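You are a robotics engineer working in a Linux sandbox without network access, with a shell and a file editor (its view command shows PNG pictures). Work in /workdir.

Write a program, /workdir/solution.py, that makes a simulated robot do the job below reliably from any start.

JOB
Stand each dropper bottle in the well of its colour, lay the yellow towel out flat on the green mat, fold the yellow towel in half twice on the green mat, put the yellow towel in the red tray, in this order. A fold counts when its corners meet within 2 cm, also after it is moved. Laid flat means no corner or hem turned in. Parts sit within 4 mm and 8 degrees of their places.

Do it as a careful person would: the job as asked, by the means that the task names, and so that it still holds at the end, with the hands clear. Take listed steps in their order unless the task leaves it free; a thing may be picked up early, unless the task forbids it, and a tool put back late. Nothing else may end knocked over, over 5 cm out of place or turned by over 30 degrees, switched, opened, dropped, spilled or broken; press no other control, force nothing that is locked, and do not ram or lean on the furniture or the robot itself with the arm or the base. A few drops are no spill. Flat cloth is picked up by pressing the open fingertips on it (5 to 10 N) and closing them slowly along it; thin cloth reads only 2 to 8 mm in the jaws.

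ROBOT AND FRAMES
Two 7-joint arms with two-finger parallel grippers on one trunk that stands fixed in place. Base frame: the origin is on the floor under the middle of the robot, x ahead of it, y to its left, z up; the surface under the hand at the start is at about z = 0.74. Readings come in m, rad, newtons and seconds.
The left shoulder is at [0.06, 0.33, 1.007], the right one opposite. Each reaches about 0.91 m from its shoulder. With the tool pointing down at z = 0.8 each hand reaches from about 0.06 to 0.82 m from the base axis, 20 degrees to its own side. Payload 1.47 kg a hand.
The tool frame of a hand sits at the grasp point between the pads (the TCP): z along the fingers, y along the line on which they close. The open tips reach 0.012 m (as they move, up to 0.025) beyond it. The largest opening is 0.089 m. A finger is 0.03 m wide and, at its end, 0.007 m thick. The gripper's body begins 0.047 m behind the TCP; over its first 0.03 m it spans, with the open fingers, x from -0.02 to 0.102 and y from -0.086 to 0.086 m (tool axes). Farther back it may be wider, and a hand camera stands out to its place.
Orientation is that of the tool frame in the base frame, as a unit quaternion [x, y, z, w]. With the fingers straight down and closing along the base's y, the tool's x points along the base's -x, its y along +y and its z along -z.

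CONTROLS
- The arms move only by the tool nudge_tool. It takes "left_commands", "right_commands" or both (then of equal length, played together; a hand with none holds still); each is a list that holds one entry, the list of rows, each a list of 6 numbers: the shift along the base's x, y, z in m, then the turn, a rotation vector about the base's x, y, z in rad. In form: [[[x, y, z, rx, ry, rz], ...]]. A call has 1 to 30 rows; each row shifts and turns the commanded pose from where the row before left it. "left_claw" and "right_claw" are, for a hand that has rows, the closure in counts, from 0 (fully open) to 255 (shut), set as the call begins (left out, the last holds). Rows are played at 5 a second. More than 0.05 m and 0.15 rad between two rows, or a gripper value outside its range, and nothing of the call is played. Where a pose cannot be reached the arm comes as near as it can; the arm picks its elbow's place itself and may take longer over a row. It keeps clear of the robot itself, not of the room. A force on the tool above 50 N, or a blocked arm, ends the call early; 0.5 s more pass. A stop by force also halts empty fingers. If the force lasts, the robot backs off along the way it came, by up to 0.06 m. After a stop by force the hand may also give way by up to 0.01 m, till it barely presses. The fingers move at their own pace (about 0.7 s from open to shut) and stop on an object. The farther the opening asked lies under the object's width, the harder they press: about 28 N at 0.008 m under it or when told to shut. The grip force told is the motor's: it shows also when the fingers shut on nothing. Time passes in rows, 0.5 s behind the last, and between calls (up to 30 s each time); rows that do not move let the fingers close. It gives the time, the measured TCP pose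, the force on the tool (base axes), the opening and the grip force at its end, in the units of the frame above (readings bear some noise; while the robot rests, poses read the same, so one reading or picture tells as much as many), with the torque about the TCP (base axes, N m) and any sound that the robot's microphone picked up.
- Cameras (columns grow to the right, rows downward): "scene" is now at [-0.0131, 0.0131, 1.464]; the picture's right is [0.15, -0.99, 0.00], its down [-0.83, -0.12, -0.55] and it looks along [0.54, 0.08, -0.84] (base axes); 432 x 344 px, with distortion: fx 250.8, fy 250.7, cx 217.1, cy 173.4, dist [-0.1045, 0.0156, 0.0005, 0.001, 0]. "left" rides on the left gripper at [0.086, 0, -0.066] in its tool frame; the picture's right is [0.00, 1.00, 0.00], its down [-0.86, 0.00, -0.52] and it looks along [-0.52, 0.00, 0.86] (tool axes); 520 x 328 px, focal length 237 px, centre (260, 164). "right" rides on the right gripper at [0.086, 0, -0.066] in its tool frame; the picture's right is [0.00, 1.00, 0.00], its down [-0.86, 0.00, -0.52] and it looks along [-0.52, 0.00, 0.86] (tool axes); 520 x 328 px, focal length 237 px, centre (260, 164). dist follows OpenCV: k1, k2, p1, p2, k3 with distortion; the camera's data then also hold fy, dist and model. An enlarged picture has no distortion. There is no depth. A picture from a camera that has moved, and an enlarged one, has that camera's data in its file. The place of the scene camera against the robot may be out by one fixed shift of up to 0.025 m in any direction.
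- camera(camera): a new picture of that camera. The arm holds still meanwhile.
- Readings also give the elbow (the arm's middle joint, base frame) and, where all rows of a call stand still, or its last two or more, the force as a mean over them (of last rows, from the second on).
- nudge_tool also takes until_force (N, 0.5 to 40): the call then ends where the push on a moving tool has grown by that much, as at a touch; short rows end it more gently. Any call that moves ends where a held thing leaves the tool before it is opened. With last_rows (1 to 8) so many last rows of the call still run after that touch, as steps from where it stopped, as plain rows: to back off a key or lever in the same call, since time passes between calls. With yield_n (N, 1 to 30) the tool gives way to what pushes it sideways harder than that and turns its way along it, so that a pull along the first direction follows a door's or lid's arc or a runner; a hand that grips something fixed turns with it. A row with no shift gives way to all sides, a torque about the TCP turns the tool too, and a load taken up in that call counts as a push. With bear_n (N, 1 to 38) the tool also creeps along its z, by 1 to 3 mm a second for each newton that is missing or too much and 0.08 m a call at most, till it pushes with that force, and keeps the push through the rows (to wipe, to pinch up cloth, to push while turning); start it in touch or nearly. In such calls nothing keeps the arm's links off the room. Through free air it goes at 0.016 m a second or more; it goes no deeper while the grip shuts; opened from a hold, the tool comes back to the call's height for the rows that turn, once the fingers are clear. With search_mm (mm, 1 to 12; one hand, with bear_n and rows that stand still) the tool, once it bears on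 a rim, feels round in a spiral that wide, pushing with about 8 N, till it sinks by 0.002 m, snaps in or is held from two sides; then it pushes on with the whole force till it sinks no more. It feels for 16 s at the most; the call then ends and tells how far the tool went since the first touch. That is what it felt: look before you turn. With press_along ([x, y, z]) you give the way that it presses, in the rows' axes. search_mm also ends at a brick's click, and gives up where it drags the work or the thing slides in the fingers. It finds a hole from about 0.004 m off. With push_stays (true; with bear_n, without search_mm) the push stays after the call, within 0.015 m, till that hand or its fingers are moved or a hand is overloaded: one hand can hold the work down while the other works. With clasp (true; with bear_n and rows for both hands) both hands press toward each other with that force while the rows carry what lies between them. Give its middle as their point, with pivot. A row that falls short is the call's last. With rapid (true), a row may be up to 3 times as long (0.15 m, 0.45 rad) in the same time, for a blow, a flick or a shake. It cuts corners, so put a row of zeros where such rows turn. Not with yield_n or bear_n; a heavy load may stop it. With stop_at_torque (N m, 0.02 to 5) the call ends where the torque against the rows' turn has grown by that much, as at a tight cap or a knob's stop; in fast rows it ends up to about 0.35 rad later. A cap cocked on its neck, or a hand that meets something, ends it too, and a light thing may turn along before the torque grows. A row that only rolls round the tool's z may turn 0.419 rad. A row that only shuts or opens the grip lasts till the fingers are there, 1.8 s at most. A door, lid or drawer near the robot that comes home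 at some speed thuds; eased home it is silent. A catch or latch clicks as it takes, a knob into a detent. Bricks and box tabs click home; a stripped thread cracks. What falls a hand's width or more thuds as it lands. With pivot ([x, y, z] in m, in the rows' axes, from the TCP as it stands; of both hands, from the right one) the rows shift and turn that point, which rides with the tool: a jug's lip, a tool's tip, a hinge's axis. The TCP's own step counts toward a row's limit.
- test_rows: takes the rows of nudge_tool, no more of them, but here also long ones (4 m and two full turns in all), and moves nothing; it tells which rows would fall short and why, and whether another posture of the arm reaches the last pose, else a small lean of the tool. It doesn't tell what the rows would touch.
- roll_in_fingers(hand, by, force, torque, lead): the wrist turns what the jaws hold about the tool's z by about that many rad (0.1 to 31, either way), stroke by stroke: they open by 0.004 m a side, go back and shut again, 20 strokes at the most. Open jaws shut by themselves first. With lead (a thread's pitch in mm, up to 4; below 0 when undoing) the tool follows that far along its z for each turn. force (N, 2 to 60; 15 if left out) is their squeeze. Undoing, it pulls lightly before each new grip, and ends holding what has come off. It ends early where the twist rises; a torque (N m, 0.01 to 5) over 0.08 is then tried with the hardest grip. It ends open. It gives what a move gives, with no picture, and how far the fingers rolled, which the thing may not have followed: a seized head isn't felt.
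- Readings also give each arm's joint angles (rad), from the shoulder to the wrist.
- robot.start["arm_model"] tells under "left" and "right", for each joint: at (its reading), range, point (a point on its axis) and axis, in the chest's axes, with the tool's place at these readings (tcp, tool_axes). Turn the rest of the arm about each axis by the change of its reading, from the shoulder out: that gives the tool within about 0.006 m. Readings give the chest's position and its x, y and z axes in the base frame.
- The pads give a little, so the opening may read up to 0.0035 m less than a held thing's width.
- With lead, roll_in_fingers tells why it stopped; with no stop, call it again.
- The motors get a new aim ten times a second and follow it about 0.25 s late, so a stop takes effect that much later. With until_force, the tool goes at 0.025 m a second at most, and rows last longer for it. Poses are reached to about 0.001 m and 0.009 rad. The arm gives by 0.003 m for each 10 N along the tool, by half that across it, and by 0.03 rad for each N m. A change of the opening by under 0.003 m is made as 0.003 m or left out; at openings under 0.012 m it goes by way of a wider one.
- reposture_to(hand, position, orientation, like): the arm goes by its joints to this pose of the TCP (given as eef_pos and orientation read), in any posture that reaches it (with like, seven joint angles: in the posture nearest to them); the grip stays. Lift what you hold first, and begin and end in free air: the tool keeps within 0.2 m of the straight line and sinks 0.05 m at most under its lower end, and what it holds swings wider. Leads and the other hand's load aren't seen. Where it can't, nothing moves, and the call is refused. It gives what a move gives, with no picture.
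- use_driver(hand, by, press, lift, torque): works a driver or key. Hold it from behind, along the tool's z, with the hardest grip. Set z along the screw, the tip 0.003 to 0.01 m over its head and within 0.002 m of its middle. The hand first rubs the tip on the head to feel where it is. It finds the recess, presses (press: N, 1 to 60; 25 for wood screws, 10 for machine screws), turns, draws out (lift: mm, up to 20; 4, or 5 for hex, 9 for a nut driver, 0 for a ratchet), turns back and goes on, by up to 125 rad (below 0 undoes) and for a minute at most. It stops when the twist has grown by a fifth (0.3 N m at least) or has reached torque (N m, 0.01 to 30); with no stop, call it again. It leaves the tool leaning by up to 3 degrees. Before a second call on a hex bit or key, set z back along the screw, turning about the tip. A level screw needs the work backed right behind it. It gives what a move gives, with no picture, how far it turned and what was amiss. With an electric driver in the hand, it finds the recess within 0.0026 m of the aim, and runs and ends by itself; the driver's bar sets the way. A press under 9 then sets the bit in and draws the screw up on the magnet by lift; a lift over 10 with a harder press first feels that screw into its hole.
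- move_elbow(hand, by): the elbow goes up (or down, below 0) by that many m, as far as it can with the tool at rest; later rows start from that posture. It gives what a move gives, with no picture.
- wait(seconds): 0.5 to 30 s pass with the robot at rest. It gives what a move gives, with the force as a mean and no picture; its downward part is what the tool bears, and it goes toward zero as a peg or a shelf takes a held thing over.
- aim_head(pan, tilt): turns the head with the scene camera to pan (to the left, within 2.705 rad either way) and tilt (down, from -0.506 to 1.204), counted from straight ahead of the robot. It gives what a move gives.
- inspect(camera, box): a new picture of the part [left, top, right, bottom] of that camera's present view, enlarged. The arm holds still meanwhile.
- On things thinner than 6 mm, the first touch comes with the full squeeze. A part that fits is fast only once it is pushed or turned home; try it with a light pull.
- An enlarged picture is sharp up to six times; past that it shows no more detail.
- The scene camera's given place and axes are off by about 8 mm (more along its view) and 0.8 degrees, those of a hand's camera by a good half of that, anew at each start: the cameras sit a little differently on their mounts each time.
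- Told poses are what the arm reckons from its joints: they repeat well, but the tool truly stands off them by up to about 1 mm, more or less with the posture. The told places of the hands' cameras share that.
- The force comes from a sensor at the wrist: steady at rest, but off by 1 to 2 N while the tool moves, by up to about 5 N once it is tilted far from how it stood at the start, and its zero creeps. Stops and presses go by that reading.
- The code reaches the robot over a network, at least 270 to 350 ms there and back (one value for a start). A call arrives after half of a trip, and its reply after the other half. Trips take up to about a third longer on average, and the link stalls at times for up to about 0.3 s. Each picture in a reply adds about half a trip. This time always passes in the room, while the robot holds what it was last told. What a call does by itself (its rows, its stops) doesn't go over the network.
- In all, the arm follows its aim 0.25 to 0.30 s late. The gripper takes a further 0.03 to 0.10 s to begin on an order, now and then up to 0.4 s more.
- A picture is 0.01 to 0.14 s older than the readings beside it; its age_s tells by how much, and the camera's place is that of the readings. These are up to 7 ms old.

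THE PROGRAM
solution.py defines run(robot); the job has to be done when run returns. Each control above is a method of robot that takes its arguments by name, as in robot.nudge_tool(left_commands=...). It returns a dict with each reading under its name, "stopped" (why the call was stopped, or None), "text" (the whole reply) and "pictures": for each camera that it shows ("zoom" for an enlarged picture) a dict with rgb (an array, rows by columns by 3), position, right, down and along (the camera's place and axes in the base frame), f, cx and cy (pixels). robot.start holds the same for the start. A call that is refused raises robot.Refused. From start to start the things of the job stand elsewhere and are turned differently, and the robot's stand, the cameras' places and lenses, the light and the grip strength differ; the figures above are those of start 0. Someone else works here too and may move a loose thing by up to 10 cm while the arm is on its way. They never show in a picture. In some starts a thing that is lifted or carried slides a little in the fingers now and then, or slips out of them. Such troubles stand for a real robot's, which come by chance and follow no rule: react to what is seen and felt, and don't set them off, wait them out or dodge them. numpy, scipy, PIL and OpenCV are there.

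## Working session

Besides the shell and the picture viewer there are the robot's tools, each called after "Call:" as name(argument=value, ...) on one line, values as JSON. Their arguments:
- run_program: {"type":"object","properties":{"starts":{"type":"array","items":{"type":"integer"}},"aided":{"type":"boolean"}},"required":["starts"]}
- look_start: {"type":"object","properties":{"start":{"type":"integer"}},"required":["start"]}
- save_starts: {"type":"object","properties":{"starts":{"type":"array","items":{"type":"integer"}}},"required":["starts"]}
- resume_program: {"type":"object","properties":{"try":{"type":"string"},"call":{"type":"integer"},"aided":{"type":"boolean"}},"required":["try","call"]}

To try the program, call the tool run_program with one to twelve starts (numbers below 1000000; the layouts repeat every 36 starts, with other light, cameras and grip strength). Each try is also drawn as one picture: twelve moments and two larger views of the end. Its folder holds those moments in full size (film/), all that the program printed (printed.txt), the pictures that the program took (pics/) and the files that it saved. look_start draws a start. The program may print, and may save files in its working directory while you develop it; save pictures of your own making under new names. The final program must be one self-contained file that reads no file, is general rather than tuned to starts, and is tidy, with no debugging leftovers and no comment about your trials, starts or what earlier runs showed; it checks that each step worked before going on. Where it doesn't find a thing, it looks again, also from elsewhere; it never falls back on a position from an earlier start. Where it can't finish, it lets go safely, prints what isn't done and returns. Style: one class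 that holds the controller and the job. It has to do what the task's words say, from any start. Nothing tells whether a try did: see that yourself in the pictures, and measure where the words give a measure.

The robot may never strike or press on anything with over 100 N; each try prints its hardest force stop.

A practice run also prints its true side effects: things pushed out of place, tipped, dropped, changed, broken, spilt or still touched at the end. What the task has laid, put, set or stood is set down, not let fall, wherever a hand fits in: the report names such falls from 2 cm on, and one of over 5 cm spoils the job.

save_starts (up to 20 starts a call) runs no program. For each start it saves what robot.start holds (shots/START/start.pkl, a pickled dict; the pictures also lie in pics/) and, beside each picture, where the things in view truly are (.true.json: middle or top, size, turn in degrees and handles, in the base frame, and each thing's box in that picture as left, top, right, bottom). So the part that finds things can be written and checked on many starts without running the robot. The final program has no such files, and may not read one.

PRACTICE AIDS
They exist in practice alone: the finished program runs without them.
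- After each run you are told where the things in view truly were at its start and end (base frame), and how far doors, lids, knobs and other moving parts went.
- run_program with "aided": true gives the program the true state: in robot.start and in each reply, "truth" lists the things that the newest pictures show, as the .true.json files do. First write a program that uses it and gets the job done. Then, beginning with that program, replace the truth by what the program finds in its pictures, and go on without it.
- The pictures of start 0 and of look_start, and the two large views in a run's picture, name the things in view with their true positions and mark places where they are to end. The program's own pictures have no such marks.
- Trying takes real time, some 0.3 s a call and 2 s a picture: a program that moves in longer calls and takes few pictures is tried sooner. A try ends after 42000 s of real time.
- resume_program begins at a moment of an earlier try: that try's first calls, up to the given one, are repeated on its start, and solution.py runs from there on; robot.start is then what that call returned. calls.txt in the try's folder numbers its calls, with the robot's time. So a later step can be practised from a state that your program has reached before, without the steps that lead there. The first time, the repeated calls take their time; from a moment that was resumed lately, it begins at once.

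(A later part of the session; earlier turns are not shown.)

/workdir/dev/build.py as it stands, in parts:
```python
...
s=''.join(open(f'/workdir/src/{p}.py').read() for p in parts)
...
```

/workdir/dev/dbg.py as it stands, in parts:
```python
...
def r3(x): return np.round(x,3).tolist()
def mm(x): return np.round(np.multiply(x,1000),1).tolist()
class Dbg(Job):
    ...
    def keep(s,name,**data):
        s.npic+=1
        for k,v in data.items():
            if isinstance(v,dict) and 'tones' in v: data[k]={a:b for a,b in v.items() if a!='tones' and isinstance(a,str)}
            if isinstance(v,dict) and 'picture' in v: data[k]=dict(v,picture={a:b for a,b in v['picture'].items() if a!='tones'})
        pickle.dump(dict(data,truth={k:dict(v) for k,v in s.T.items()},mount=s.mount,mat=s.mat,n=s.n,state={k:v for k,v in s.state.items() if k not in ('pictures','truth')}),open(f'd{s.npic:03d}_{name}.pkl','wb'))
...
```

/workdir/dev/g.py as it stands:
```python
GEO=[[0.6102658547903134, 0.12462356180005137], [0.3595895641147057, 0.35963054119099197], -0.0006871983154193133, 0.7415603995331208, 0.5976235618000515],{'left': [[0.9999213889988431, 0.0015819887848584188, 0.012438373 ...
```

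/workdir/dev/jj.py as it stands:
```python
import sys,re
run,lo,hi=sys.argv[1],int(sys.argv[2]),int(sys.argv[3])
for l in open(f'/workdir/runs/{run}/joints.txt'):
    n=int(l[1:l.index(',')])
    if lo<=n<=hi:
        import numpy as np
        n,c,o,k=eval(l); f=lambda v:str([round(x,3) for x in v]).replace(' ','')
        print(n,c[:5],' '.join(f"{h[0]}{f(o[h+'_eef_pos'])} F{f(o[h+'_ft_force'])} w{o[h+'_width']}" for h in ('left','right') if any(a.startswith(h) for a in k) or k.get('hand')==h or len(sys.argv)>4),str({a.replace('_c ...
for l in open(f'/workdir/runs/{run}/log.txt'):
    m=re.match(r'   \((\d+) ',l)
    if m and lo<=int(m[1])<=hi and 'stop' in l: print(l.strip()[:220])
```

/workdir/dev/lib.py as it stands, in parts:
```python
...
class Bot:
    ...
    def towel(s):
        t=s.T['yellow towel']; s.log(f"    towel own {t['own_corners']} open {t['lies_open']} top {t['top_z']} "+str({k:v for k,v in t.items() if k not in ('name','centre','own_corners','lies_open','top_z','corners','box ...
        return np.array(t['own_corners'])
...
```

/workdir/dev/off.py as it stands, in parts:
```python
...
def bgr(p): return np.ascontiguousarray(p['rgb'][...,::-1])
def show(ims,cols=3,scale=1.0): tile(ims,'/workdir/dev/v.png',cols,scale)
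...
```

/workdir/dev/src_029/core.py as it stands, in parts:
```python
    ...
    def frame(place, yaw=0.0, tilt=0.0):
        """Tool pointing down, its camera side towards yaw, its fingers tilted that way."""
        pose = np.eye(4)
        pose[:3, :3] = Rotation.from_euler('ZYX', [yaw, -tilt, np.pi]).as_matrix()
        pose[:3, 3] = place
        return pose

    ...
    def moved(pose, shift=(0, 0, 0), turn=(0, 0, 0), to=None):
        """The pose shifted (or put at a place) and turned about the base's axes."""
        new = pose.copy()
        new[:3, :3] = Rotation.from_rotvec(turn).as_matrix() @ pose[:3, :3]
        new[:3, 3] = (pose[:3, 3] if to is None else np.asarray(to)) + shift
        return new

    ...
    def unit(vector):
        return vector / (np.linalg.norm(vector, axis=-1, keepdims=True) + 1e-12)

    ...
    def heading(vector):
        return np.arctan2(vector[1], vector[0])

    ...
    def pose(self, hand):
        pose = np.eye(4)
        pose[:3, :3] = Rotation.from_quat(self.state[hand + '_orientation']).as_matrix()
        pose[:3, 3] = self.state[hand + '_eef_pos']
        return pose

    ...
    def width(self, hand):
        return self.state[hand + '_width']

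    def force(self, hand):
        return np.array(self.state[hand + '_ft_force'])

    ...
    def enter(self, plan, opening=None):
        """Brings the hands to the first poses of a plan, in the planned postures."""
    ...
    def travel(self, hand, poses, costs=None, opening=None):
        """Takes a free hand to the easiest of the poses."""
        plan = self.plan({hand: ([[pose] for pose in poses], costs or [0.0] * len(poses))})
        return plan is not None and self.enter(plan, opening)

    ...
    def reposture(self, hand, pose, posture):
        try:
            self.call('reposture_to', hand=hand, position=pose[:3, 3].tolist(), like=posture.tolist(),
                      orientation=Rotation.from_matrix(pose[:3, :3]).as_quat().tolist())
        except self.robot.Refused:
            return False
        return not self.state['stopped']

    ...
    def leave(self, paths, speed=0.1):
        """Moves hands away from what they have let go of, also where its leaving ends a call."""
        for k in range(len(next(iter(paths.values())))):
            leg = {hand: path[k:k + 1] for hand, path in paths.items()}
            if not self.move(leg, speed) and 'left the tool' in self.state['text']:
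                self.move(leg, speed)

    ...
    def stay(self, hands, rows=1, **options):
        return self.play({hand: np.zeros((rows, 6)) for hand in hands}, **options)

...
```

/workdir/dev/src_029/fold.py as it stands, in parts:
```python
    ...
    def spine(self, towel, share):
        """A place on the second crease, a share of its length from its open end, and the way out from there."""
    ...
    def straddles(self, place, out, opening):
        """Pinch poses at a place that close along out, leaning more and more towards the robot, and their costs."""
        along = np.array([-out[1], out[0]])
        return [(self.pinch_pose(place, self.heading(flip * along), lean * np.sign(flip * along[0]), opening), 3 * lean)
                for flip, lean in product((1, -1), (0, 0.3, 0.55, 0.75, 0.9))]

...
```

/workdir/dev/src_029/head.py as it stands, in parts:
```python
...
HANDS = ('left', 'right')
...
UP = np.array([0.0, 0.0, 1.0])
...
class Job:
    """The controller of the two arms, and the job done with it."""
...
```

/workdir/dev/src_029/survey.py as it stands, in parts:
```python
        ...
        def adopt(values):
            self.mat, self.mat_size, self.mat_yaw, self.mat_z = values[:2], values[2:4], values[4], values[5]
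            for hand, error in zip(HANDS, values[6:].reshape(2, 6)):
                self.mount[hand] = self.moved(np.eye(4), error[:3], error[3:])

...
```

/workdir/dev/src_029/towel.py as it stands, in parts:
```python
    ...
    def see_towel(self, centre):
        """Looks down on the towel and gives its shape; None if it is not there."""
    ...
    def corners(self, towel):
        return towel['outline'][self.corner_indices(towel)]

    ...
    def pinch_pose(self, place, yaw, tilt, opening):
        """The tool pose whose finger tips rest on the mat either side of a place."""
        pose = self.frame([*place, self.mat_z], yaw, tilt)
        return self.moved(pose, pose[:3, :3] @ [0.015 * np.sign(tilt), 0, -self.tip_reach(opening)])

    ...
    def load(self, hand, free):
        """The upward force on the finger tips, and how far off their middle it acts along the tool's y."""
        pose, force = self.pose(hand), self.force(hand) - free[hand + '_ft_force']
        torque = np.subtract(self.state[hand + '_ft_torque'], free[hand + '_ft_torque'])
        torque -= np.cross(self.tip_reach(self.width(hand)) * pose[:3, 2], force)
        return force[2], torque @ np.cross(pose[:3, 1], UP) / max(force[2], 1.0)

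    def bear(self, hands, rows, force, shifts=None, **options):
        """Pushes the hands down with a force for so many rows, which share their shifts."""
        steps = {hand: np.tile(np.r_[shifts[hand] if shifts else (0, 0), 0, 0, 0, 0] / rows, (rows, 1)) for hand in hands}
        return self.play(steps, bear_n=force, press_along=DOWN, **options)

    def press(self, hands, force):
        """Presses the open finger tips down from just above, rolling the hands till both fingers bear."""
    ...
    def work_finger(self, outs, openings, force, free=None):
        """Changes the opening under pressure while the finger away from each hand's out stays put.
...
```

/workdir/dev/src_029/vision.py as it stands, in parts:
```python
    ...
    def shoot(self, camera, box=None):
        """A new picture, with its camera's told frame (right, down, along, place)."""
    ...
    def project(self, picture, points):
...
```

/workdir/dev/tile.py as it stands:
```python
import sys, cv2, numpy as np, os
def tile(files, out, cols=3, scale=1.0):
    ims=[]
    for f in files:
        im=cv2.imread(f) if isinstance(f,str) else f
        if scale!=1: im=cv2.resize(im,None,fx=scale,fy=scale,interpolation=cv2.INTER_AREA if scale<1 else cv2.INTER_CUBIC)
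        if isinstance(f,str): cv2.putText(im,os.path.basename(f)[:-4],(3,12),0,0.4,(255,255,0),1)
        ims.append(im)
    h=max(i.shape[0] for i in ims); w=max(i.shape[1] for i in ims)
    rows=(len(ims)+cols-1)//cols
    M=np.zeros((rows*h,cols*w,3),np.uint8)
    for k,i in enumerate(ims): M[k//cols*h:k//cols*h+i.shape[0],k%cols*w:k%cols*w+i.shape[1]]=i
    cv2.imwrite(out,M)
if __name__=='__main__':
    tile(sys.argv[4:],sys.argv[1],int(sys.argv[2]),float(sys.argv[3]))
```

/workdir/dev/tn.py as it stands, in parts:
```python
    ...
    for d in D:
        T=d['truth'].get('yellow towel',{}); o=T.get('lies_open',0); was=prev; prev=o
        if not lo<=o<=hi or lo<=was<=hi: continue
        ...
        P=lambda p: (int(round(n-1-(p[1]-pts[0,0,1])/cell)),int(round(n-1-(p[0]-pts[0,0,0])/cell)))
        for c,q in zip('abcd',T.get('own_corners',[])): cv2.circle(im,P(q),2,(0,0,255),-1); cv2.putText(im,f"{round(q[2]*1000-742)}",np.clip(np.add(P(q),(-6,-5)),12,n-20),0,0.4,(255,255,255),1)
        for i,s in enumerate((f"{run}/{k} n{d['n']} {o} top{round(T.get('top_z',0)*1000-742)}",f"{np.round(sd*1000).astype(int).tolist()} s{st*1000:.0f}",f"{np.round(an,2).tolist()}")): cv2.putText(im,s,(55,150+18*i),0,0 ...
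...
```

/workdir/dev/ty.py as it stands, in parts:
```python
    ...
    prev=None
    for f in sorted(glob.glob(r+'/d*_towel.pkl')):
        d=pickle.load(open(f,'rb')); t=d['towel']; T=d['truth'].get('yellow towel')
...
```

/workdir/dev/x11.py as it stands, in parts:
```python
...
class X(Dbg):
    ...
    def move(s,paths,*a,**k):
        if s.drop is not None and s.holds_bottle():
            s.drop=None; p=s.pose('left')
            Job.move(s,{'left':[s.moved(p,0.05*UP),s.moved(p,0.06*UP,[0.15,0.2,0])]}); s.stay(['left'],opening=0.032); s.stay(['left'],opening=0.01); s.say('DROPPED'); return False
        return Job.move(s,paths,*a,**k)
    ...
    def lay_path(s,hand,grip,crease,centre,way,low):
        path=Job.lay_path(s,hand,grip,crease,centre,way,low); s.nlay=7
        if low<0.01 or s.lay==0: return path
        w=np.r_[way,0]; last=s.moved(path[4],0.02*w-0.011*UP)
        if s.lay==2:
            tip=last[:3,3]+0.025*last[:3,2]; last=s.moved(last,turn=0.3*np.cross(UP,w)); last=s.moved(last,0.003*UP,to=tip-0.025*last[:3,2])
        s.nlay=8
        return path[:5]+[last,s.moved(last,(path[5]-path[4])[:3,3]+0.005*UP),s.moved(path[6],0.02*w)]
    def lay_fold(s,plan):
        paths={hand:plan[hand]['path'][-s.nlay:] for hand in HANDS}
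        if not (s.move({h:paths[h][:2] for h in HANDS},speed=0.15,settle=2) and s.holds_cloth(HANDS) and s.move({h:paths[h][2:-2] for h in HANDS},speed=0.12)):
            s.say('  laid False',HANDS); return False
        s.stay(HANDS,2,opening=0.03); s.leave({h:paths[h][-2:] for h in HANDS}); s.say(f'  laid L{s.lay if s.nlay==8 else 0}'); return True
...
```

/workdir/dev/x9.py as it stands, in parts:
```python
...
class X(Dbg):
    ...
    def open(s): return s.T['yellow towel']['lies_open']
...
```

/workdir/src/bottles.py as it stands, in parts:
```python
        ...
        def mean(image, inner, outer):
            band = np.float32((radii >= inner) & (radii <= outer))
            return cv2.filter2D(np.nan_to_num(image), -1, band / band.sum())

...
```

```bash
cd /workdir; sed -n 165,193p runs/028_start1/calls.txt | tr '\n' ';'; echo; grep "^(1\(7[0-9]\|8[0-9]\)," runs/028_start1/joints.txt | python3 -c "
import sys
for l in sys.stdin:
    r=eval(l); n,c,o,k=r[:4] if len(r)==4 else (r[0],r[1],None,None)
    if o: print(n,c[:5],o['left_eef_pos'],o['left_width'],o['right_eef_pos'],o['right_width'],str(k)[:110])
    else: print(str(r)[:300])"; cat dev/geo.py; cat dev/build.py; ls runs/028_start1/*.pkl | tail -8
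```

```text
165 368.9 s nudge_tool;166 373.3 s reposture_to;167 375.0 s nudge_tool;168 378.0 s reposture_to;169 379.7 s nudge_tool;170 381.6 s nudge_tool;171 384.3 s nudge_tool;172 385.9 s nudge_tool;173 387.8 s nudge_tool;174 393.9 s nudge_tool;175 395.8 s nudge_tool;176 397.4 s nudge_tool;177 398.9 s nudge_tool;178 401.0 s nudge_tool;179 402.1 s nudge_tool;180 402.5 s camera;181 403.0 s camera;182 406.9 s nudge_tool;183 410.6 s nudge_tool;184 412.1 s nudge_tool;185 413.7 s nudge_tool;186 415.8 s nudge_tool;187 417.1 s nudge_tool;188 420.1 s reposture_to;189 421.3 s nudge_tool;190 427.0 s nudge_tool;191 427.3 s camera;192 428.0 s inspect;193 431.3 s nudge_tool;
170 nudge [0.6327, 0.0259, 0.8657] 0.0428 [0.5067, 0.0264, 0.7917] 0.0423 {'right_commands': (5, [0.05, 0.001, -0.059, -0.001, -0.001, 0.0]), 'right_claw': 132}
171 nudge [0.6325, 0.0258, 0.8658] 0.0428 [0.507, 0.0268, 0.7714] 0.0437 {'bear_n': 10, 'press_along': [0.0, 0.0, -1.0], 'right_commands': (9, [0.0, 0.0, 0.0, 0.0, 0.0, 0.0])}
172 nudge [0.6325, 0.0258, 0.8658] 0.0428 [0.5074, 0.028, 0.7711] 0.0432 {'bear_n': 10, 'press_along': [0.0, 0.0, -1.0], 'right_commands': (3, [0.0, 0.0, 0.0, -0.02, 0.0, 0.0])}
173 nudge [0.6325, 0.0258, 0.8657] 0.0428 [0.508, 0.0278, 0.7724] 0.0216 {'bear_n': 10, 'press_along': [0.0, 0.0, -1.0], 'right_commands': (2, [0.0, 0.0, 0.0, 0.0, 0.0, 0.0]), 'right_
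174 nudge [0.6325, 0.0258, 0.8658] 0.0428 [0.5082, 0.0276, 0.7725] 0.006 {'bear_n': 10, 'press_along': [0.0, 0.0, -1.0], 'right_commands': (2, [0.0, 0.0, 0.0, 0.0, 0.0, 0.0]), 'right_
175 nudge [0.6327, 0.0259, 0.8656] 0.0428 [0.4559, 0.0249, 0.8153] 0.0028 {'right_commands': (5, [-0.051, -0.001, 0.049, 0.017, 0.003, 0.001])}
176 nudge [0.582, 0.0264, 0.8655] 0.0697 [0.4559, 0.0251, 0.8154] 0.0028 {'left_commands': (3, [-0.05, 0.0, -0.0, -0.002, 0.002, 0.0]), 'left_claw': 54}
177 nudge [0.5827, 0.0256, 0.7979] 0.0697 [0.4559, 0.0251, 0.8154] 0.0028 {'left_commands': (3, [0.001, -0.0, -0.067, -0.0, -0.004, 0.0])}
178 nudge [0.583, 0.0258, 0.798] 0.0048 [0.4559, 0.0251, 0.8155] 0.0028 {'left_commands': (3, [0.0, 0.0, 0.0, 0.0, 0.0, 0.0]), 'left_claw': 255}
179 nudge [0.583, 0.0258, 0.798] 0.0048 [0.4559, 0.0251, 0.8155] 0.0028 {'left_commands': (1, [0.0, 0.0, 0.0, 0.0, 0.0, 0.0])}
182 nudge [0.6083, 0.2054, 0.9097] 0.0048 [0.4827, 0.205, 0.9328] 0.0028 {'left_commands': (14, [0.026, 0.179, 0.112, 0.008, -0.0, 0.005]), 'right_commands': (14, [0.028, 0.18, 0.117,
183 nudge [0.6091, -0.0533, 0.7852] 0.0053 [0.4833, -0.0527, 0.8078] 0.0028 {'left_commands': (13, [0.001, -0.258, -0.125, -0.002, -0.0, 0.003]), 'right_commands': (13, [0.001, -0.258, -
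184 nudge [0.6089, -0.053, 0.7844] 0.0299 [0.4831, -0.0524, 0.8078] 0.0299 {'left_commands': (2, [0.0, 0.0, 0.0, 0.0, 0.0, 0.0]), 'left_claw': 169, 'right_commands': (2, [0.0, 0.0, 0.0,
185 nudge [0.609, -0.0877, 0.8148] 0.0299 [0.4842, -0.0875, 0.8381] 0.0299 {'left_commands': (3, [0.0, -0.035, 0.03, -0.032, -0.04, -0.006]), 'right_commands': (3, [0.0, -0.035, 0.03, -
186 nudge [0.6493, -0.0932, 0.8846] 0.0299 [0.4434, -0.0933, 0.9082] 0.0299 {'left_commands': (5, [0.04, -0.005, 0.07, -0.085, -0.12, 0.003]), 'right_commands': (5, [-0.041, -0.005, 0.07
187 nudge [0.6489, -0.093, 0.94] 0.0299 [0.4437, -0.0932, 0.9081] 0.0299 {'left_commands': (2, [0.0, 0.0, 0.055, -0.029, -0.041, 0.0])}
188 repos [0.3295, 0.3002, 1.0803] 0.0299 [0.4436, -0.0932, 0.9081] 0.0299 {'hand': 'left', 'position': [0.33, 0.3, 1.08], 'like': [-0.30751732112920477, -0.7419315381907186, 0.27076006
189 nudge [0.3303, 0.3, 1.0791] 0.0299 [0.4438, -0.0932, 0.9082] 0.0299 {'left_commands': (1, [0.001, -0.0, -0.0, -0.0, 0.002, -0.002])}
from off import *
d=[d for d in load(sys.argv[1]) if 'geo' in d][-1]
open('/workdir/dev/g.py','w').write(f"GEO={[np.asarray(g).tolist() for g in d['geo']]},{ {h:m.tolist() for h,m in d['mount'].items()} }\n")
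import sys,pickle,os
parts=[p for p in ('head','core','vision','survey','bottles','towel','fold','tail') if os.path.exists(f'/workdir/src/{p}.py')]
s=''.join(open(f'/workdir/src/{p}.py').read() for p in parts)
if len(sys.argv)>1:
    tab={k:pickle.load(open(f'/workdir/shots/{k}/start.pkl','rb'))['left_eef_pos'][:2] for k in range(36)}
    d=pickle.load(open('/workdir/shots/3/start.pkl','rb'))
    s+=f"\n\nSTARTS={tab}\nMODEL={ {k:d[k] for k in ('arm_model','chest position')} }\n"
    s+=open('/workdir/dev/dbg.py').read()
    for f in sys.argv[1:]: s+=open(f).read()
open('/workdir/solution.py','w').write(s)
compile(s,'solution.py','exec')
runs/028_start1/d056_towel.pkl
runs/028_start1/d057_towel.pkl
runs/028_start1/d058_towel.pkl
runs/028_start1/d059_towel.pkl
runs/028_start1/d060_towel.pkl
runs/028_start1/d061_towel.pkl
runs/028_start1/d062_towel.pkl
runs/028_start1/d063_towel.pkl
```

```bash
cd /workdir
cd dev; python3 geo.py 028_start1; cat g.py | cut -c1-200; cat > r1.py <<'E'
class R(Dbg):
    def setup(s):
        s.adopt(*GEO); s.done=3; s.way=np.array([0,-1.]); s.out=[]
    def loose_corners(s,t):
        C=np.array(s.T['yellow towel']['own_corners']); top=C[C[:,2].argmax(),:2]; K=s.corners(t); k=np.linalg.norm(K-top,axis=1).argmin()
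        return [dict(place=top,inward=s.heading(s.unit(K[k-1]-K[k])+s.unit(K[k-3]-K[k])),tip=K[k],gap=0.0)]
    def rep(s,tag,way=None,zoom=True):
        way=s.way if way is None else way
        s.shoot('scene'); t=s.T['yellow towel']; C=np.array(t['own_corners']); D=np.linalg.norm(C[:,None]-C,axis=2).max()
        if not hasattr(s,'order'): s.order=np.argsort(-C[:,2])
        C=C[s.order]; m=C[1:3].mean(0); E=C-m
        if zoom:
            p=s.shoot('scene'); c=np.array(t['centre'] if 'centre' in t else t['top']); u=s.project(p,np.array([[c[0],c[1],0.76]]))[0]; u=np.clip(u,[45,36],[387,308]); s.keep('z',pic=s.shoot('scene',[u[0]-45,u[1]-36,u[0]+45,u[1]+36]))
        I=lambda v:str(np.round(np.asarray(v)*1000).astype(int).tolist()).replace(' ','')
        print(f"{tag} t{time.time()-s.t0:.0f} gap {D*1000:.0f} short{I(E[:,:2]@way)} across{I(E[:,:2]@[-way[1],way[0]])} z{I(C[:,2]-0.742)} top {t['top_z']} at{I(m[:2])} w{s.width('right')}")
    def lay0(s):
        by={'left':np.array([0.026,0.179,0.112]),'right':np.array([0.028,0.18,0.117])}
        P={h:s.pose(h) for h in HANDS}; crease=np.array([[0.596,0.026],[0.447,0.026]]); centre=np.clip([0.55,0.03],s.mat-[0.085,0.075],s.mat+[0.08,-0.02])
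        return {h:Job.lay_path(s,h,P[h],crease,centre,s.way,low) for h,low in zip(HANDS,(0.018,0.037))}
    def fold0(s):
        s.lay_fold({h:dict(path=p) for h,p in s.lay0().items()})
    def wall(s,spine,out,inset,opening,roll,force=10,steps=None):
        grips,costs=zip(*s.straddles(spine-inset*out,out,opening))
        grips=[s.moved(g,turn=roll*np.array([-out[1],out[0],0])) for g in grips]
        plan=s.plan({'right':([[s.moved(g,0.08*UP),g,s.moved(g,[*(0.1*out),0.05])] for g in grips],costs)}); s.enter(plan,opening); g=plan['right']['path'][1]
        s.move({'right':[s.moved(g,0.022*UP)]},speed=0.15,settle=2); s.free=s.state; s.press(plan,force); off=s.load('right',s.free)
        s.work_finger({'right':out},np.linspace(opening-0.008,0.012,steps or (4 if opening>0.03 else 2)),force); s.bear(plan,2,force,opening=0)
        print('load',np.round(off,3),'z',s.pose('right')[2,3].round(4)); return g
    def mini(s,g,out):
        s.move({'right':[s.moved(g,[*(0.01*out),0.045])]},speed=0.1,settle=1); s.rep('lift')
        s.move({'right':[s.moved(g,[*(0.05*out),0.05])]},speed=0.12); s.move({'right':[s.moved(g,[*(0.08*out),0.014])]},speed=0.05,until_force=4)
        s.rep('down'); s.stay(['right'],3,opening=0.035); s.leave({'right':[s.moved(s.pose('right'),0.08*UP)]}); s.rep('end')
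E
cat > e.py <<'E'
class X(R):
    def go(s):
        s.setup(); s.fold0(); s.rep('laid'); t=s.see_towel(np.array([.55,0.0])); spine,out=s.spine(t,0.5); print(r3(spine),r3(out),s.n)
        g=s.wall(spine,out,0.002,0.026,0.12); s.rep('pinch'); s.mini(g,out)
E
cd ..; python3 dev/build.py dev/g.py dev/r1.py dev/e.py; python3 - <<'E'
import pickle,glob
d=pickle.load(open(sorted(glob.glob('/workdir/runs/028_start1/*towel.pkl'))[5],'rb')); print(d['truth']['yellow towel'])
E
cat dev/fake.py | head -40
```

```text
GEO=[[0.6101638721423422, 0.02515473124419577], [0.35996474475471013, 0.359919594023255], 0.0005069581761754716, 0.7417546991910116, 0.49813710362155106],{'left': [[0.9999984465421022, 0.0016114181878
{'name': 'yellow towel', 'centre': [0.613, 0.028, 0.744], 'corners': [[0.761, -0.12, 0.743], [0.758, 0.175, 0.743], [0.463, 0.174, 0.743], [0.468, -0.12, 0.747]], 'top_z': 0.75, 'own_corners': [[0.463, 0.174, 0.743], [0.758, 0.175, 0.743], [0.761, -0.12, 0.743], [0.468, -0.12, 0.747]], 'lies_open': 0.99}
from off import *
import time
def fake(mx,my,k=3):
    j=job(k); j.mat=np.array([mx,my]); j.mat_size=np.array([.36,.36]); j.mat_yaw=0.; j.wall_y=my+0.475; j.state=dict(j.state)
    j.boxes={}
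    for h,p,sw in (('left',[0.33,0.3,1.08],0.7),('right',[0.33,-0.4,1.08],0.0)):
        put(j,h,j.frame(p),sw)
    return j
def put(j,h,pose,sw):
    seed=np.array([-1.4*np.sign(sw),-0.6,1.4*np.sign(sw),1.9,0,1.3,0])
    q,m=j.inverse(h,seed[None],pose[None],sw,rounds=30); setq(j,h,q[0])
def setq(j,h,q):
    T=j.forward(h,q[None])[2][0]
    j.state[h+'_joint angles']=list(q); j.state[h+'_eef_pos']=list(T[:3,3]); j.state[h+'_orientation']=list(M.Rotation.from_matrix(T[:3,:3]).as_quat())
```

```bash
cd /workdir; sed -i 's/s.order=np.argsort(-C\[:,2\])/s.order=[1,0,3,2]/; s/top=C\[C\[:,2\].argmax(),:2\]/top=C[1,:2]/' dev/r1.py; python3 dev/build.py dev/g.py dev/r1.py dev/e.py
```

```text
(no output)
```

Call:
resume_program(try="028_start1", call=179, aided=true)

```text
start 1: the program ran to its end; ended at 462 s after 41 calls; force stops 0; side effects: none; picture: runs/030_start1/film.png
truly, at the start (base frame, m): red dropper bottle middle [0.519, 0.328, 0.778], turned -107.0 degrees; orange dropper bottle middle [0.546, 0.418, 0.778], turned -169.0 degrees; yellow dropper bottle middle [0.623, 0.335, 0.778], turned -80.0 degrees; green dropper bottle middle [0.442, 0.255, 0.778], turned 98.0 degrees; teal dropper bottle middle [0.433, 0.43, 0.778], turned 172.0 degrees; blue dropper bottle middle [0.733, 0.437, 0.778], turned -58.0 degrees; purple dropper bottle middle [0.613, 0.261, 0.778], turned -118.0 degrees; pink dropper bottle middle [0.402, 0.333, 0.778], turned -119.0 degrees; brown dropper bottle middle [0.547, 0.265, 0.778], turned -115.0 degrees; black dropper bottle middle [0.455, 0.337, 0.778], turned -101.0 degrees; white dropper bottle middle [0.496, 0.246, 0.778], turned 82.0 degrees; yellow towel middle [0.51, -0.241, 0.759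], its own corners [[0.429, -0.307, 0.741], [0.498, -0.282, 0.741], [0.526, -0.274, 0.786], [0.436, -0.213, 0.749]], 21% lying open; green mat top [0.61, 0.025, 0.742], turned -90.0 degrees; red tray top [0.794, -0.308, 0.744], turned -61.0 degrees
truly, at the end (base frame, m): red dropper bottle middle [0.519, 0.328, 0.778], turned -107.0 degrees; orange dropper bottle middle [0.546, 0.418, 0.778], turned -169.0 degrees; yellow dropper bottle middle [0.623, 0.335, 0.778], turned -80.0 degrees; green dropper bottle middle [0.442, 0.255, 0.778], turned 98.0 degrees; teal dropper bottle middle [0.433, 0.43, 0.778], turned 172.0 degrees; blue dropper bottle middle [0.733, 0.437, 0.778], turned -58.0 degrees; purple dropper bottle middle [0.613, 0.261, 0.778], turned -118.0 degrees; pink dropper bottle middle [0.402, 0.333, 0.778], turned -119.0 degrees; brown dropper bottle middle [0.547, 0.265, 0.778], turned -115.0 degrees; black dropper bottle middle [0.455, 0.337, 0.778], turned -101.0 degrees; white dropper bottle middle [0.496, 0.246, 0.778], turned 82.0 degrees; yellow towel middle [0.552, -0.099, 0.746], its own corners [[0.624, -0.026, 0.748], [0.625, -0.033, 0.748], [0.621, -0.034, 0.743], [0.618, -0.025, 0.745]], 26% lying open; green mat top [0.61, 0.025, 0.742], turned -90.0 degrees; red tray middle [0.794, -0.308, 0.754], turned -61.0 degrees
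laid t210 gap 12 short[7,1,-1,10] across[6,3,-3,-1] z[6,6,3,1] top 0.757 at[619,68] w0.0299
[0.55, -0.083] [0.004, -1.0] 17
load [1.09e+01 6.00e-03] z 0.7689
pinch t491 gap 11 short[8,1,-1,8] across[4,2,-3,-1] z[6,6,4,1] top 0.761 at[618,66] w0.0048
lift t569 gap 11 short[7,1,-1,9] across[5,3,-2,0] z[6,6,3,1] top 0.794 at[619,33] w0.0044
down t672 gap 11 short[8,0,-1,8] across[4,3,-3,0] z[6,6,3,1] top 0.77 at[621,-26] w0.0044
end t711 gap 11 short[8,0,-1,8] across[4,3,-3,0] z[6,6,3,1] top 0.756 at[621,-26] w0.0345
```

```bash
cd /workdir/dev; cat > z.py <<'E'
from off import *
ims=[]
for r in sys.argv[1:]: ims+=[bgr(d['pic']) for d in load(r,'z')]
show(ims,5,0.62)
E
python3 z.py 030_start1; cat ../runs/030_start1/calls.txt | tail -45 | tr '\n' ';'; grep -v "^   (" ../runs/030_start1/log.txt | cut -c1-200
```

```text
176 397.4 s nudge_tool;177 398.9 s nudge_tool;178 401.0 s nudge_tool;179 402.1 s nudge_tool;180 402.5 s camera;181 403.0 s camera;182 406.9 s nudge_tool;183 410.5 s nudge_tool;184 412.1 s nudge_tool;185 413.7 s nudge_tool;186 415.8 s nudge_tool;187 416.2 s camera;188 416.7 s camera;189 417.2 s inspect;190 418.8 s nudge_tool;191 421.8 s reposture_to;192 423.0 s nudge_tool;193 427.2 s reposture_to;194 428.9 s nudge_tool;195 429.3 s camera;196 429.9 s inspect;197 433.2 s nudge_tool;198 435.8 s nudge_tool;199 438.5 s nudge_tool;200 440.0 s nudge_tool;201 441.7 s nudge_tool;202 443.4 s nudge_tool;203 445.3 s nudge_tool;204 445.7 s camera;205 446.2 s camera;206 446.7 s inspect;207 448.8 s nudge_tool;208 449.1 s camera;209 449.7 s camera;210 450.2 s inspect;211 451.7 s nudge_tool;212 454.6 s nudge_tool;213 455.0 s camera;214 455.5 s camera;215 456.1 s inspect;216 458.0 s nudge_tool;217 459.7 s nudge_tool;218 460.1 s camera;219 460.7 s camera;220 461.2 s inspect;[17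 t=429 r=252] seen area 0.0231 at [-0.061, -0.033] [144, 151, 150, 148] stray 6.6 blunt 2.06 est [0] | open 0.26 top 0.757 gaps [7, 7, 9, 10, 11, 12]
```

View /workdir/dev/v.png

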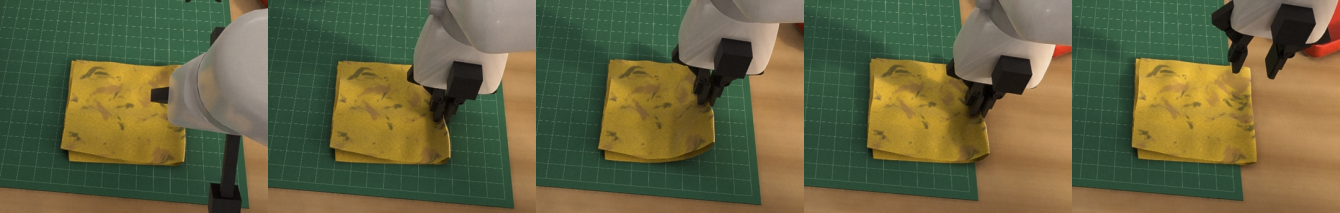

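```bash
cd /workdir
cat >> dev/r1.py <<'E'
    def away(s):
        s.move({'left':[s.moved(s.pose('left'),[-0.05,0.2,0.08])]})
    def again(s,spine,out,inset,opening,roll,force=10):
        g=s.moved(s.pinch_pose(spine-inset*out,0.0,0,opening),turn=roll*np.array([-out[1],out[0],0])); H=['right']
        s.move({'right':[s.moved(g,0.04*UP),s.moved(g,0.018*UP)]},speed=0.15,settle=2,opening=opening); s.free=s.state; s.press(H,force); off=s.load('right',s.free)
        s.work_finger({'right':out},np.linspace(opening-0.008,0.012,4 if opening>0.036 else 2),force); s.bear(H,2,force,opening=0); w=s.width('right')
        s.move({'right':[s.moved(s.pose('right'),0.03*UP)]},speed=0.1); print('face',inset+opening/2,'load',np.round(off,3),'w',w,s.width('right')); return g
    def drop(s,g):
        s.move({'right':[s.moved(g,0.012*UP)]},speed=0.1,opening=None); s.stay(['right'],2,opening=0.035); s.leave({'right':[s.moved(s.pose('right'),0.04*UP)]})
    def unpinch(s,g,out):
        s.move({'right':[s.moved(g,0.01*UP)]},speed=0.1); s.bear(['right'],4,6); s.work_finger({'right':out},(0.016,0.03,0.044),6); s.leave({'right':[s.moved(s.pose('right'),0.04*UP)]})
E
cat > dev/e.py <<'E'
class X(R):
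    def go(s):
        s.setup(); s.fold0(); s.away(); out=np.array([0.004,-1.0])
        s.travel('right',[s.frame([0.53,-0.083,0.85])],opening=0.026)
        for x,inset,opening in ((0.52,-0.003,0.026),(0.58,0.007,0.026),(0.55,0.009,0.034)):
            g=s.again(np.array([x,-0.083]),out,inset,opening,0.12)
            if s.width('right')>0.007: s.rep('held'); s.unpinch(g,out)
            else: s.drop(g)
            s.rep('end')
E
python3 dev/build.py dev/g.py dev/r1.py dev/e.py
```

```text
(no output)
```

Call:
resume_program(try="028_start1", call=179, aided=true)

```text
start 1: the program ran to its end; ended at 491 s after 52 calls; force stops 0; side effects: none; picture: runs/031_start1/film.png
truly, at the start (base frame, m): red dropper bottle middle [0.519, 0.328, 0.778], turned -107.0 degrees; orange dropper bottle middle [0.546, 0.418, 0.778], turned -169.0 degrees; yellow dropper bottle middle [0.623, 0.335, 0.778], turned -80.0 degrees; green dropper bottle middle [0.442, 0.255, 0.778], turned 98.0 degrees; teal dropper bottle middle [0.433, 0.43, 0.778], turned 172.0 degrees; blue dropper bottle middle [0.733, 0.437, 0.778], turned -58.0 degrees; purple dropper bottle middle [0.613, 0.261, 0.778], turned -118.0 degrees; pink dropper bottle middle [0.402, 0.333, 0.778], turned -119.0 degrees; brown dropper bottle middle [0.547, 0.265, 0.778], turned -115.0 degrees; black dropper bottle middle [0.455, 0.337, 0.778], turned -101.0 degrees; white dropper bottle middle [0.496, 0.246, 0.778], turned 82.0 degrees; yellow towel middle [0.51, -0.241, 0.759], its own corners [[0.429, -0.307, 0.741], [0.498, -0.282, 0.741], [0.526, -0.274, 0.786], [0.436, -0.213, 0.749]], 21% lying open; green mat top [0.61, 0.025, 0.742], turned -90.0 degrees; red tray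 top [0.794, -0.308, 0.744], turned -61.0 degrees
truly, at the end (base frame, m): red dropper bottle middle [0.519, 0.328, 0.778], turned -107.0 degrees; orange dropper bottle middle [0.546, 0.418, 0.778], turned -169.0 degrees; yellow dropper bottle middle [0.623, 0.335, 0.778], turned -80.0 degrees; green dropper bottle middle [0.442, 0.255, 0.778], turned 98.0 degrees; teal dropper bottle middle [0.433, 0.43, 0.778], turned 172.0 degrees; blue dropper bottle middle [0.733, 0.437, 0.778], turned -58.0 degrees; purple dropper bottle middle [0.613, 0.261, 0.778], turned -118.0 degrees; pink dropper bottle middle [0.402, 0.333, 0.778], turned -119.0 degrees; brown dropper bottle middle [0.547, 0.265, 0.778], turned -115.0 degrees; black dropper bottle middle [0.455, 0.337, 0.778], turned -101.0 degrees; white dropper bottle middle [0.496, 0.246, 0.778], turned 82.0 degrees; yellow towel middle [0.546, -0.018, 0.747], its own corners [[0.612, 0.061, 0.756], [0.596, 0.042, 0.749], [0.613, 0.054, 0.743], [0.609, 0.064, 0.745]], 26% lying open; green mat top [0.61, 0.025, 0.742], turned -90.0 degrees; bottle stand middle [0.73, 0.3, 0.767], turned -90.0 degrees; red tray middle [0.794, -0.308, 0.754], turned -61.0 degrees
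face 0.009999999999999998 load [1.04e+01 8.00e-03] w 0.0053 0.0048
end t498 gap 11 short[7,1,-1,9] across[4,2,-2,0] z[6,6,4,1] top 0.755 at[614,57] w0.0347
face 0.02 load [ 1.08e+01 -6.00e-03] w 0.0069 0.0
end t695 gap 15 short[11,1,-1,9] across[7,3,-2,1] z[5,6,4,1] top 0.761 at[613,59] w0.0347
face 0.026000000000000002 load [9.1e+00 8.0e-03] w 0.0064 0.0021
end t940 gap 26 short[20,2,-2,8] across[-15,1,-2,2] z[7,14,3,1] top 0.766 at[610,62] w0.0347
```

```bash
cd /workdir/dev; python3 z.py 031_start1
```

```text
(no output)
```

```bash
cd /workdir
cd dev; cat > tc.py <<'E'
"corner components after each fold: tc.py RUN"
from off import *
I=lambda v:str(np.round(np.asarray(v)*1000).astype(int).tolist()).replace(' ','')
for run in sorted(glob.glob(f'/workdir/runs/{sys.argv[1]}_start*')):
    order=None; out=[]; last=None
    for f in sorted(glob.glob(run+'/d*_towel.pkl')):
        d=pickle.load(open(f,'rb')); t=d['truth'].get('yellow towel')
        if not t: continue
        C=np.array(t['own_corners']); E=C[:,:2]-C[:,:2].mean(0); D=np.linalg.norm(C[:,None]-C,axis=2); g=np.sort(D[np.triu_indices(4,1)])
        if t['lies_open']>0.9: order=[int((E@v).argmax()) for v in ([1,1],[-1,1],[-1,-1],[1,-1])]; last='F'
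        elif order and last=='F' and g[1]<0.03 and g[2]>0.25: C=C[order]; out.append(f"H b-a{I((C[0]-C[1])[:2])} c-d{I((C[3]-C[2])[:2])} z{I(C[:,2]-.742)}"); last='H'
        elif order and last=='H' and g[-1]<0.12: C=C[order]; E=C-C[1:3].mean(0); out.append(f"Q {g[-1]*1000:.0f} short{I(-E[:,1])} x{I(E[:,0])} z{I(C[:,2]-.742)} top {t['top_z']}"); last='Q'
        else: last=None
    if out: print(os.path.basename(run)[-7:],' | '.join(out[:4]))
E
python3 tc.py 028; python3 tc.py 029
```

```text
_start0 H b-a[-6,-13] c-d[1,-2] z[17,2,1,2] | Q 25 short[14,-1,1,18] x[-6,3,-2,2] z[21,3,1,2] top 0.764
_start1 H b-a[1,-5] c-d[0,-2] z[3,2,1,3] | Q 12 short[8,1,-1,11] x[5,3,-4,-1] z[6,6,3,1] top 0.757
start17 H b-a[-1,3] c-d[2,5] z[3,1,1,1] | Q 20 short[3,1,-1,19] x[3,2,-1,6] z[8,3,2,3] top 0.758
start18 H b-a[2,-2] c-d[1,1] z[2,1,4,8] | Q 15 short[4,-1,1,12] x[2,1,-1,-5] z[7,5,1,1] top 0.759
start22 H b-a[1,5] c-d[0,3] z[12,9,1,9] | Q 19 short[4,6,-6,8] x[6,6,-6,-3] z[16,14,6,1] top 0.761
start24 H b-a[5,-3] c-d[0,-2] z[5,1,1,3] | Q 19 short[9,-1,1,18] x[11,2,-2,7] z[11,1,1,1] top 0.764
_start4 H b-a[4,-1] c-d[8,-8] z[2,1,10,14] | Q 15 short[6,-3,3,11] x[10,0,1,4] z[5,7,1,2] top 0.763
start13 H b-a[0,-1] c-d[5,3] z[2,1,1,1] | Q 18 short[6,-2,2,16] x[8,1,-2,4] z[6,2,1,1] top 0.762
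start14 H b-a[8,-6] c-d[2,-6] z[3,1,1,7]
start19 H b-a[1,7] c-d[5,5] z[3,1,6,4] | Q 22 short[14,-1,1,16] x[14,-1,0,6] z[1,8,1,3] top 0.768
start25 H b-a[3,1] c-d[3,7] z[4,1,1,1] | Q 99 short[37,-2,2,68] x[64,0,0,70] z[12,2,1,13] top 0.773
start29 H b-a[-1,-2] c-d[1,3] z[11,1,1,2] | Q 52 short[21,15,-14,-2] x[19,19,-19,-15] z[11,1,6,3] top 0.764
_start3 H b-a[1,6] c-d[5,7] z[2,1,1,3] | Q 110 short[38,-1,2,66] x[68,-1,1,86] z[1,2,1,1] top 0.773
```

```bash
cd /workdir; cat >> dev/r1.py <<'E'
    def rolled(s,pose,angle,shift=(0,0,0)):
        tip=pose[:3,3]+0.025*pose[:3,2]; new=s.moved(pose,turn=angle*np.cross(UP,np.r_[s.way,0])); return s.moved(new,shift,to=tip-0.025*new[:3,2])
    def fold_r(s,angle,run=0.0,down=0.0):
        P=s.lay0(); w=np.r_[s.way,0]
        for h,p in P.items():
            end=s.rolled(p[4],angle,run*w-down*UP); P[h]=p[:3]+[s.rolled(p[3],angle*0.6),end,s.moved(end,(p[5]-p[4])[:3,3]),s.moved(p[6],run*w)]
        s.P=P; s.move({h:P[h][:2] for h in HANDS},speed=0.15,settle=2); ok=s.move({h:P[h][2:5] for h in HANDS},speed=0.12); s.rep(f'held {ok}',zoom=False)
        s.stay(HANDS,2,opening=0.03); s.leave({h:P[h][5:6] for h in HANDS})
    def pat(s,back,run,force=4):
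        P=s.lay0(); w=np.r_[s.way,0]; low={}
        for h in HANDS:
            p=P[h][4]; tip=p[:3,3]+0.025*p[:3,2]; low[h]=s.moved(p,(s.mat_z+0.02+0.015*abs(p[2,0])-tip[2])*UP-back*w)
        s.move({h:[s.moved(low[h],0.04*UP),low[h]] for h in HANDS},speed=0.15,opening=0); s.bear(HANDS,10,force); print([s.force(h)[2] for h in HANDS])
        s.bear(HANDS,4,force,{h:run*s.way for h in HANDS}); s.leave({h:[s.moved(s.pose(h),0.05*UP)] for h in HANDS})
E
cat > dev/e.py <<'E'
class X(R):
    def go(s):
        s.setup(); s.fold_r(-0.4); s.rep('laid'); s.pat(0.0,0.03,5); s.rep('pat')
E
python3 dev/build.py dev/g.py dev/r1.py dev/e.py
```

```text
(no output)
```

Call:
resume_program(try="028_start1", call=179, aided=true)

```text
start 1: the program ran to its end; ended at 426 s after 17 calls; force stops 0; side effects: none; picture: runs/032_start1/film.png
truly, at the start (base frame, m): red dropper bottle middle [0.519, 0.328, 0.778], turned -107.0 degrees; orange dropper bottle middle [0.546, 0.418, 0.778], turned -169.0 degrees; yellow dropper bottle middle [0.623, 0.335, 0.778], turned -80.0 degrees; green dropper bottle middle [0.442, 0.255, 0.778], turned 98.0 degrees; teal dropper bottle middle [0.433, 0.43, 0.778], turned 172.0 degrees; blue dropper bottle middle [0.733, 0.437, 0.778], turned -58.0 degrees; purple dropper bottle middle [0.613, 0.261, 0.778], turned -118.0 degrees; pink dropper bottle middle [0.402, 0.333, 0.778], turned -119.0 degrees; brown dropper bottle middle [0.547, 0.265, 0.778], turned -115.0 degrees; black dropper bottle middle [0.455, 0.337, 0.778], turned -101.0 degrees; white dropper bottle middle [0.496, 0.246, 0.778], turned 82.0 degrees; yellow towel middle [0.51, -0.241, 0.759], its own corners [[0.429, -0.307, 0.741],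 [0.498, -0.282, 0.741], [0.526, -0.274, 0.786], [0.436, -0.213, 0.749]], 21% lying open; green mat top [0.61, 0.025, 0.742], turned -90.0 degrees; red tray top [0.794, -0.308, 0.744], turned -61.0 degrees
truly, at the end (base frame, m): red dropper bottle middle [0.519, 0.328, 0.778], turned -107.0 degrees; orange dropper bottle middle [0.546, 0.418, 0.778], turned -169.0 degrees; yellow dropper bottle middle [0.623, 0.335, 0.778], turned -80.0 degrees; green dropper bottle middle [0.442, 0.255, 0.778], turned 98.0 degrees; teal dropper bottle middle [0.433, 0.43, 0.778], turned 172.0 degrees; blue dropper bottle middle [0.733, 0.437, 0.778], turned -58.0 degrees; purple dropper bottle middle [0.613, 0.261, 0.778], turned -118.0 degrees; pink dropper bottle middle [0.402, 0.333, 0.778], turned -119.0 degrees; brown dropper bottle middle [0.547, 0.265, 0.778], turned -115.0 degrees; black dropper bottle middle [0.455, 0.337, 0.778], turned -101.0 degrees; white dropper bottle middle [0.496, 0.246, 0.778], turned 82.0 degrees; yellow towel middle [0.546, -0.034, 0.746], its own corners [[0.609, 0.048, 0.748], [0.608, 0.039, 0.749], [0.612, 0.035, 0.743], [0.605, 0.049, 0.745]], 27% lying open; green mat top [0.61, 0.025, 0.742], turned -90.0 degrees; red tray middle [0.794, -0.308, 0.754], turned -61.0 degrees; bottle stand middle [0.73, 0.3, 0.767], turned -90.0 degrees
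held True t147 gap 16 short[6,0,0,15] across[5,3,-3,2] z[6,6,2,1] top 0.793 at[621,57] w0.0028
laid t190 gap 17 short[6,1,-1,16] across[5,3,-3,2] z[6,6,2,1] top 0.758 at[621,58] w0.0299
[np.float64(6.0), np.float64(5.7)]
pat t257 gap 16 short[10,1,-1,13] across[1,2,-2,5] z[7,6,3,1] top 0.763 at[607,48] w0.0
```

```bash
cd /workdir; cat > dev/e.py <<'E'
class X(R):
    def go(s):
        s.setup(); s.fold_r(0.7,0.02,0.006); s.rep('laid')
E
python3 dev/build.py dev/g.py dev/r1.py dev/e.py
```

```text
(no output)
```

Call:
resume_program(try="028_start1", call=179, aided=true)

```text
start 1: the program ran to its end; ended at 416 s after 10 calls; force stops 0; side effects: none; picture: runs/033_start1/film.png
truly, at the start (base frame, m): red dropper bottle middle [0.519, 0.328, 0.778], turned -107.0 degrees; orange dropper bottle middle [0.546, 0.418, 0.778], turned -169.0 degrees; yellow dropper bottle middle [0.623, 0.335, 0.778], turned -80.0 degrees; green dropper bottle middle [0.442, 0.255, 0.778], turned 98.0 degrees; teal dropper bottle middle [0.433, 0.43, 0.778], turned 172.0 degrees; blue dropper bottle middle [0.733, 0.437, 0.778], turned -58.0 degrees; purple dropper bottle middle [0.613, 0.261, 0.778], turned -118.0 degrees; pink dropper bottle middle [0.402, 0.333, 0.778], turned -119.0 degrees; brown dropper bottle middle [0.547, 0.265, 0.778], turned -115.0 degrees; black dropper bottle middle [0.455, 0.337, 0.778], turned -101.0 degrees; white dropper bottle middle [0.496, 0.246, 0.778], turned 82.0 degrees; yellow towel middle [0.51, -0.241, 0.759], its own corners [[0.429, -0.307, 0.741], [0.498, -0.282, 0.741], [0.526, -0.274, 0.786], [0.436, -0.213, 0.749]], 21% lying open; green mat top [0.61, 0.025, 0.742], turned -90.0 degrees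; red tray top [0.794, -0.308, 0.744], turned -61.0 degrees
truly, at the end (base frame, m): orange dropper bottle middle [0.546, 0.418, 0.778], turned -169.0 degrees; yellow dropper bottle middle [0.623, 0.335, 0.778], turned -80.0 degrees; green dropper bottle middle [0.442, 0.255, 0.778], turned 98.0 degrees; teal dropper bottle middle [0.433, 0.43, 0.778], turned 172.0 degrees; blue dropper bottle middle [0.733, 0.437, 0.778], turned -58.0 degrees; purple dropper bottle middle [0.613, 0.261, 0.778], turned -118.0 degrees; brown dropper bottle middle [0.547, 0.265, 0.778], turned -115.0 degrees; black dropper bottle middle [0.455, 0.337, 0.778], turned -101.0 degrees; white dropper bottle middle [0.496, 0.246, 0.778], turned 82.0 degrees; yellow towel middle [0.55, 0.011, 0.746], its own corners [[0.616, 0.09, 0.749], [0.62, 0.082, 0.748], [0.614, 0.08, 0.743], [0.609, 0.091, 0.746]], 27% lying open; green mat top [0.61, 0.025, 0.742], turned -90.0 degrees; red tray middle [0.794, -0.308, 0.754], turned -61.0 degrees; bottle stand middle [0.73, 0.3, 0.767], turned -90.0 degrees
held False t138 gap 12 short[6,1,-1,10] across[6,3,-4,1] z[6,6,4,1] top 0.811 at[612,90] w0.0028
laid t164 gap 14 short[8,1,-1,10] across[7,3,-4,1] z[6,7,4,1] top 0.761 at[612,90] w0.0299
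```

```bash
cd /workdir; grep "^   (" runs/033_start1/log.txt | cut -c1-400; python3 dev/jj.py 033_start1 3 6 | cut -c1-250; grep "^([34]," runs/033_start1/joints.txt | grep -o "'[a-z]*_joint angles': [^]]*]"; python3 -c "
import pickle; d=pickle.load(open('shots/1/start.pkl','rb')); print(d['arm_model']['left']['range'])"; cat > dev/e.py <<'E'
class X(R):
    def go(s):
        s.setup(); s.fold_r(0.35); s.rep('laid')
E
python3 dev/build.py dev/g.py dev/r1.py dev/e.py
```

```text
   (4 nudge_tool) left hand out of reach, approached as far as the arm can: row 13 (row 13: the arm is stretched; short by 0.021 m and 0.087 rad)
   (7 nudge_tool) left hand out of reach, approached as far as the arm can: row 1 (row 1: the arm is stretched; short by 0.017 m and 0.052 rad)
3 nudge l[0.612,0.206,0.91] F[-0.3,0.1,-0.1] w0.0048 r[0.484,0.205,0.933] F[1.1,-0.1,-0.1] w0.0028 {'left':(14,[0.028,0.18,0.112,0.0,0.0,0.0]),'right':(14,[0.029,0.18,0.117,0.0,0.0,0.0])}
4 nudge l[0.611,-0.033,0.811] F[0.2,0.5,-0.2] w0.0048 r[0.484,-0.047,0.822] F[0.3,0.4,0.0] w0.0028 {'left':(15,[-0.0,-0.295,-0.137,0.698,-0.0,-0.002]),'right':(15,[-0.0,-0.292,-0.136,0.7,-0.0,-0.0])}
6 nudge l[0.611,-0.032,0.811] F[0.1,0.5,-0.2] w0.0297 r[0.485,-0.048,0.823] F[1.2,-0.6,0.3] w0.0299 {'left':(2,[0.0,0.0,0.0,0.0,0.0,0.0]),'left_claw':169,'right':(2,[0.0,0.0,0.0,0.0,0.0,0.0]),'right_claw':169}
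'left_joint angles': [-0.07, 0.384, 0.335, 1.73, -0.136, 1.051, 0.307]
'right_joint angles': [0.897, 0.578, 0.168, 1.47, -0.716, 0.93, -1.724]
'left_joint angles': [0.684, 1.36, 0.14, 0.325, -0.456, 1.742, 0.717]
'right_joint angles': [-0.148, 0.342, 0.651, 2.218, -2.805, 0.068, 0.202]
[[-3.05433, 3.05433], [-2.02458, 2.05949], [-3.05433, 3.05433], [-0.05236, 3.15905], [-3.05433, 3.05433], [-1.65806, 3.10669], [-3.05433, 3.05433]]
```

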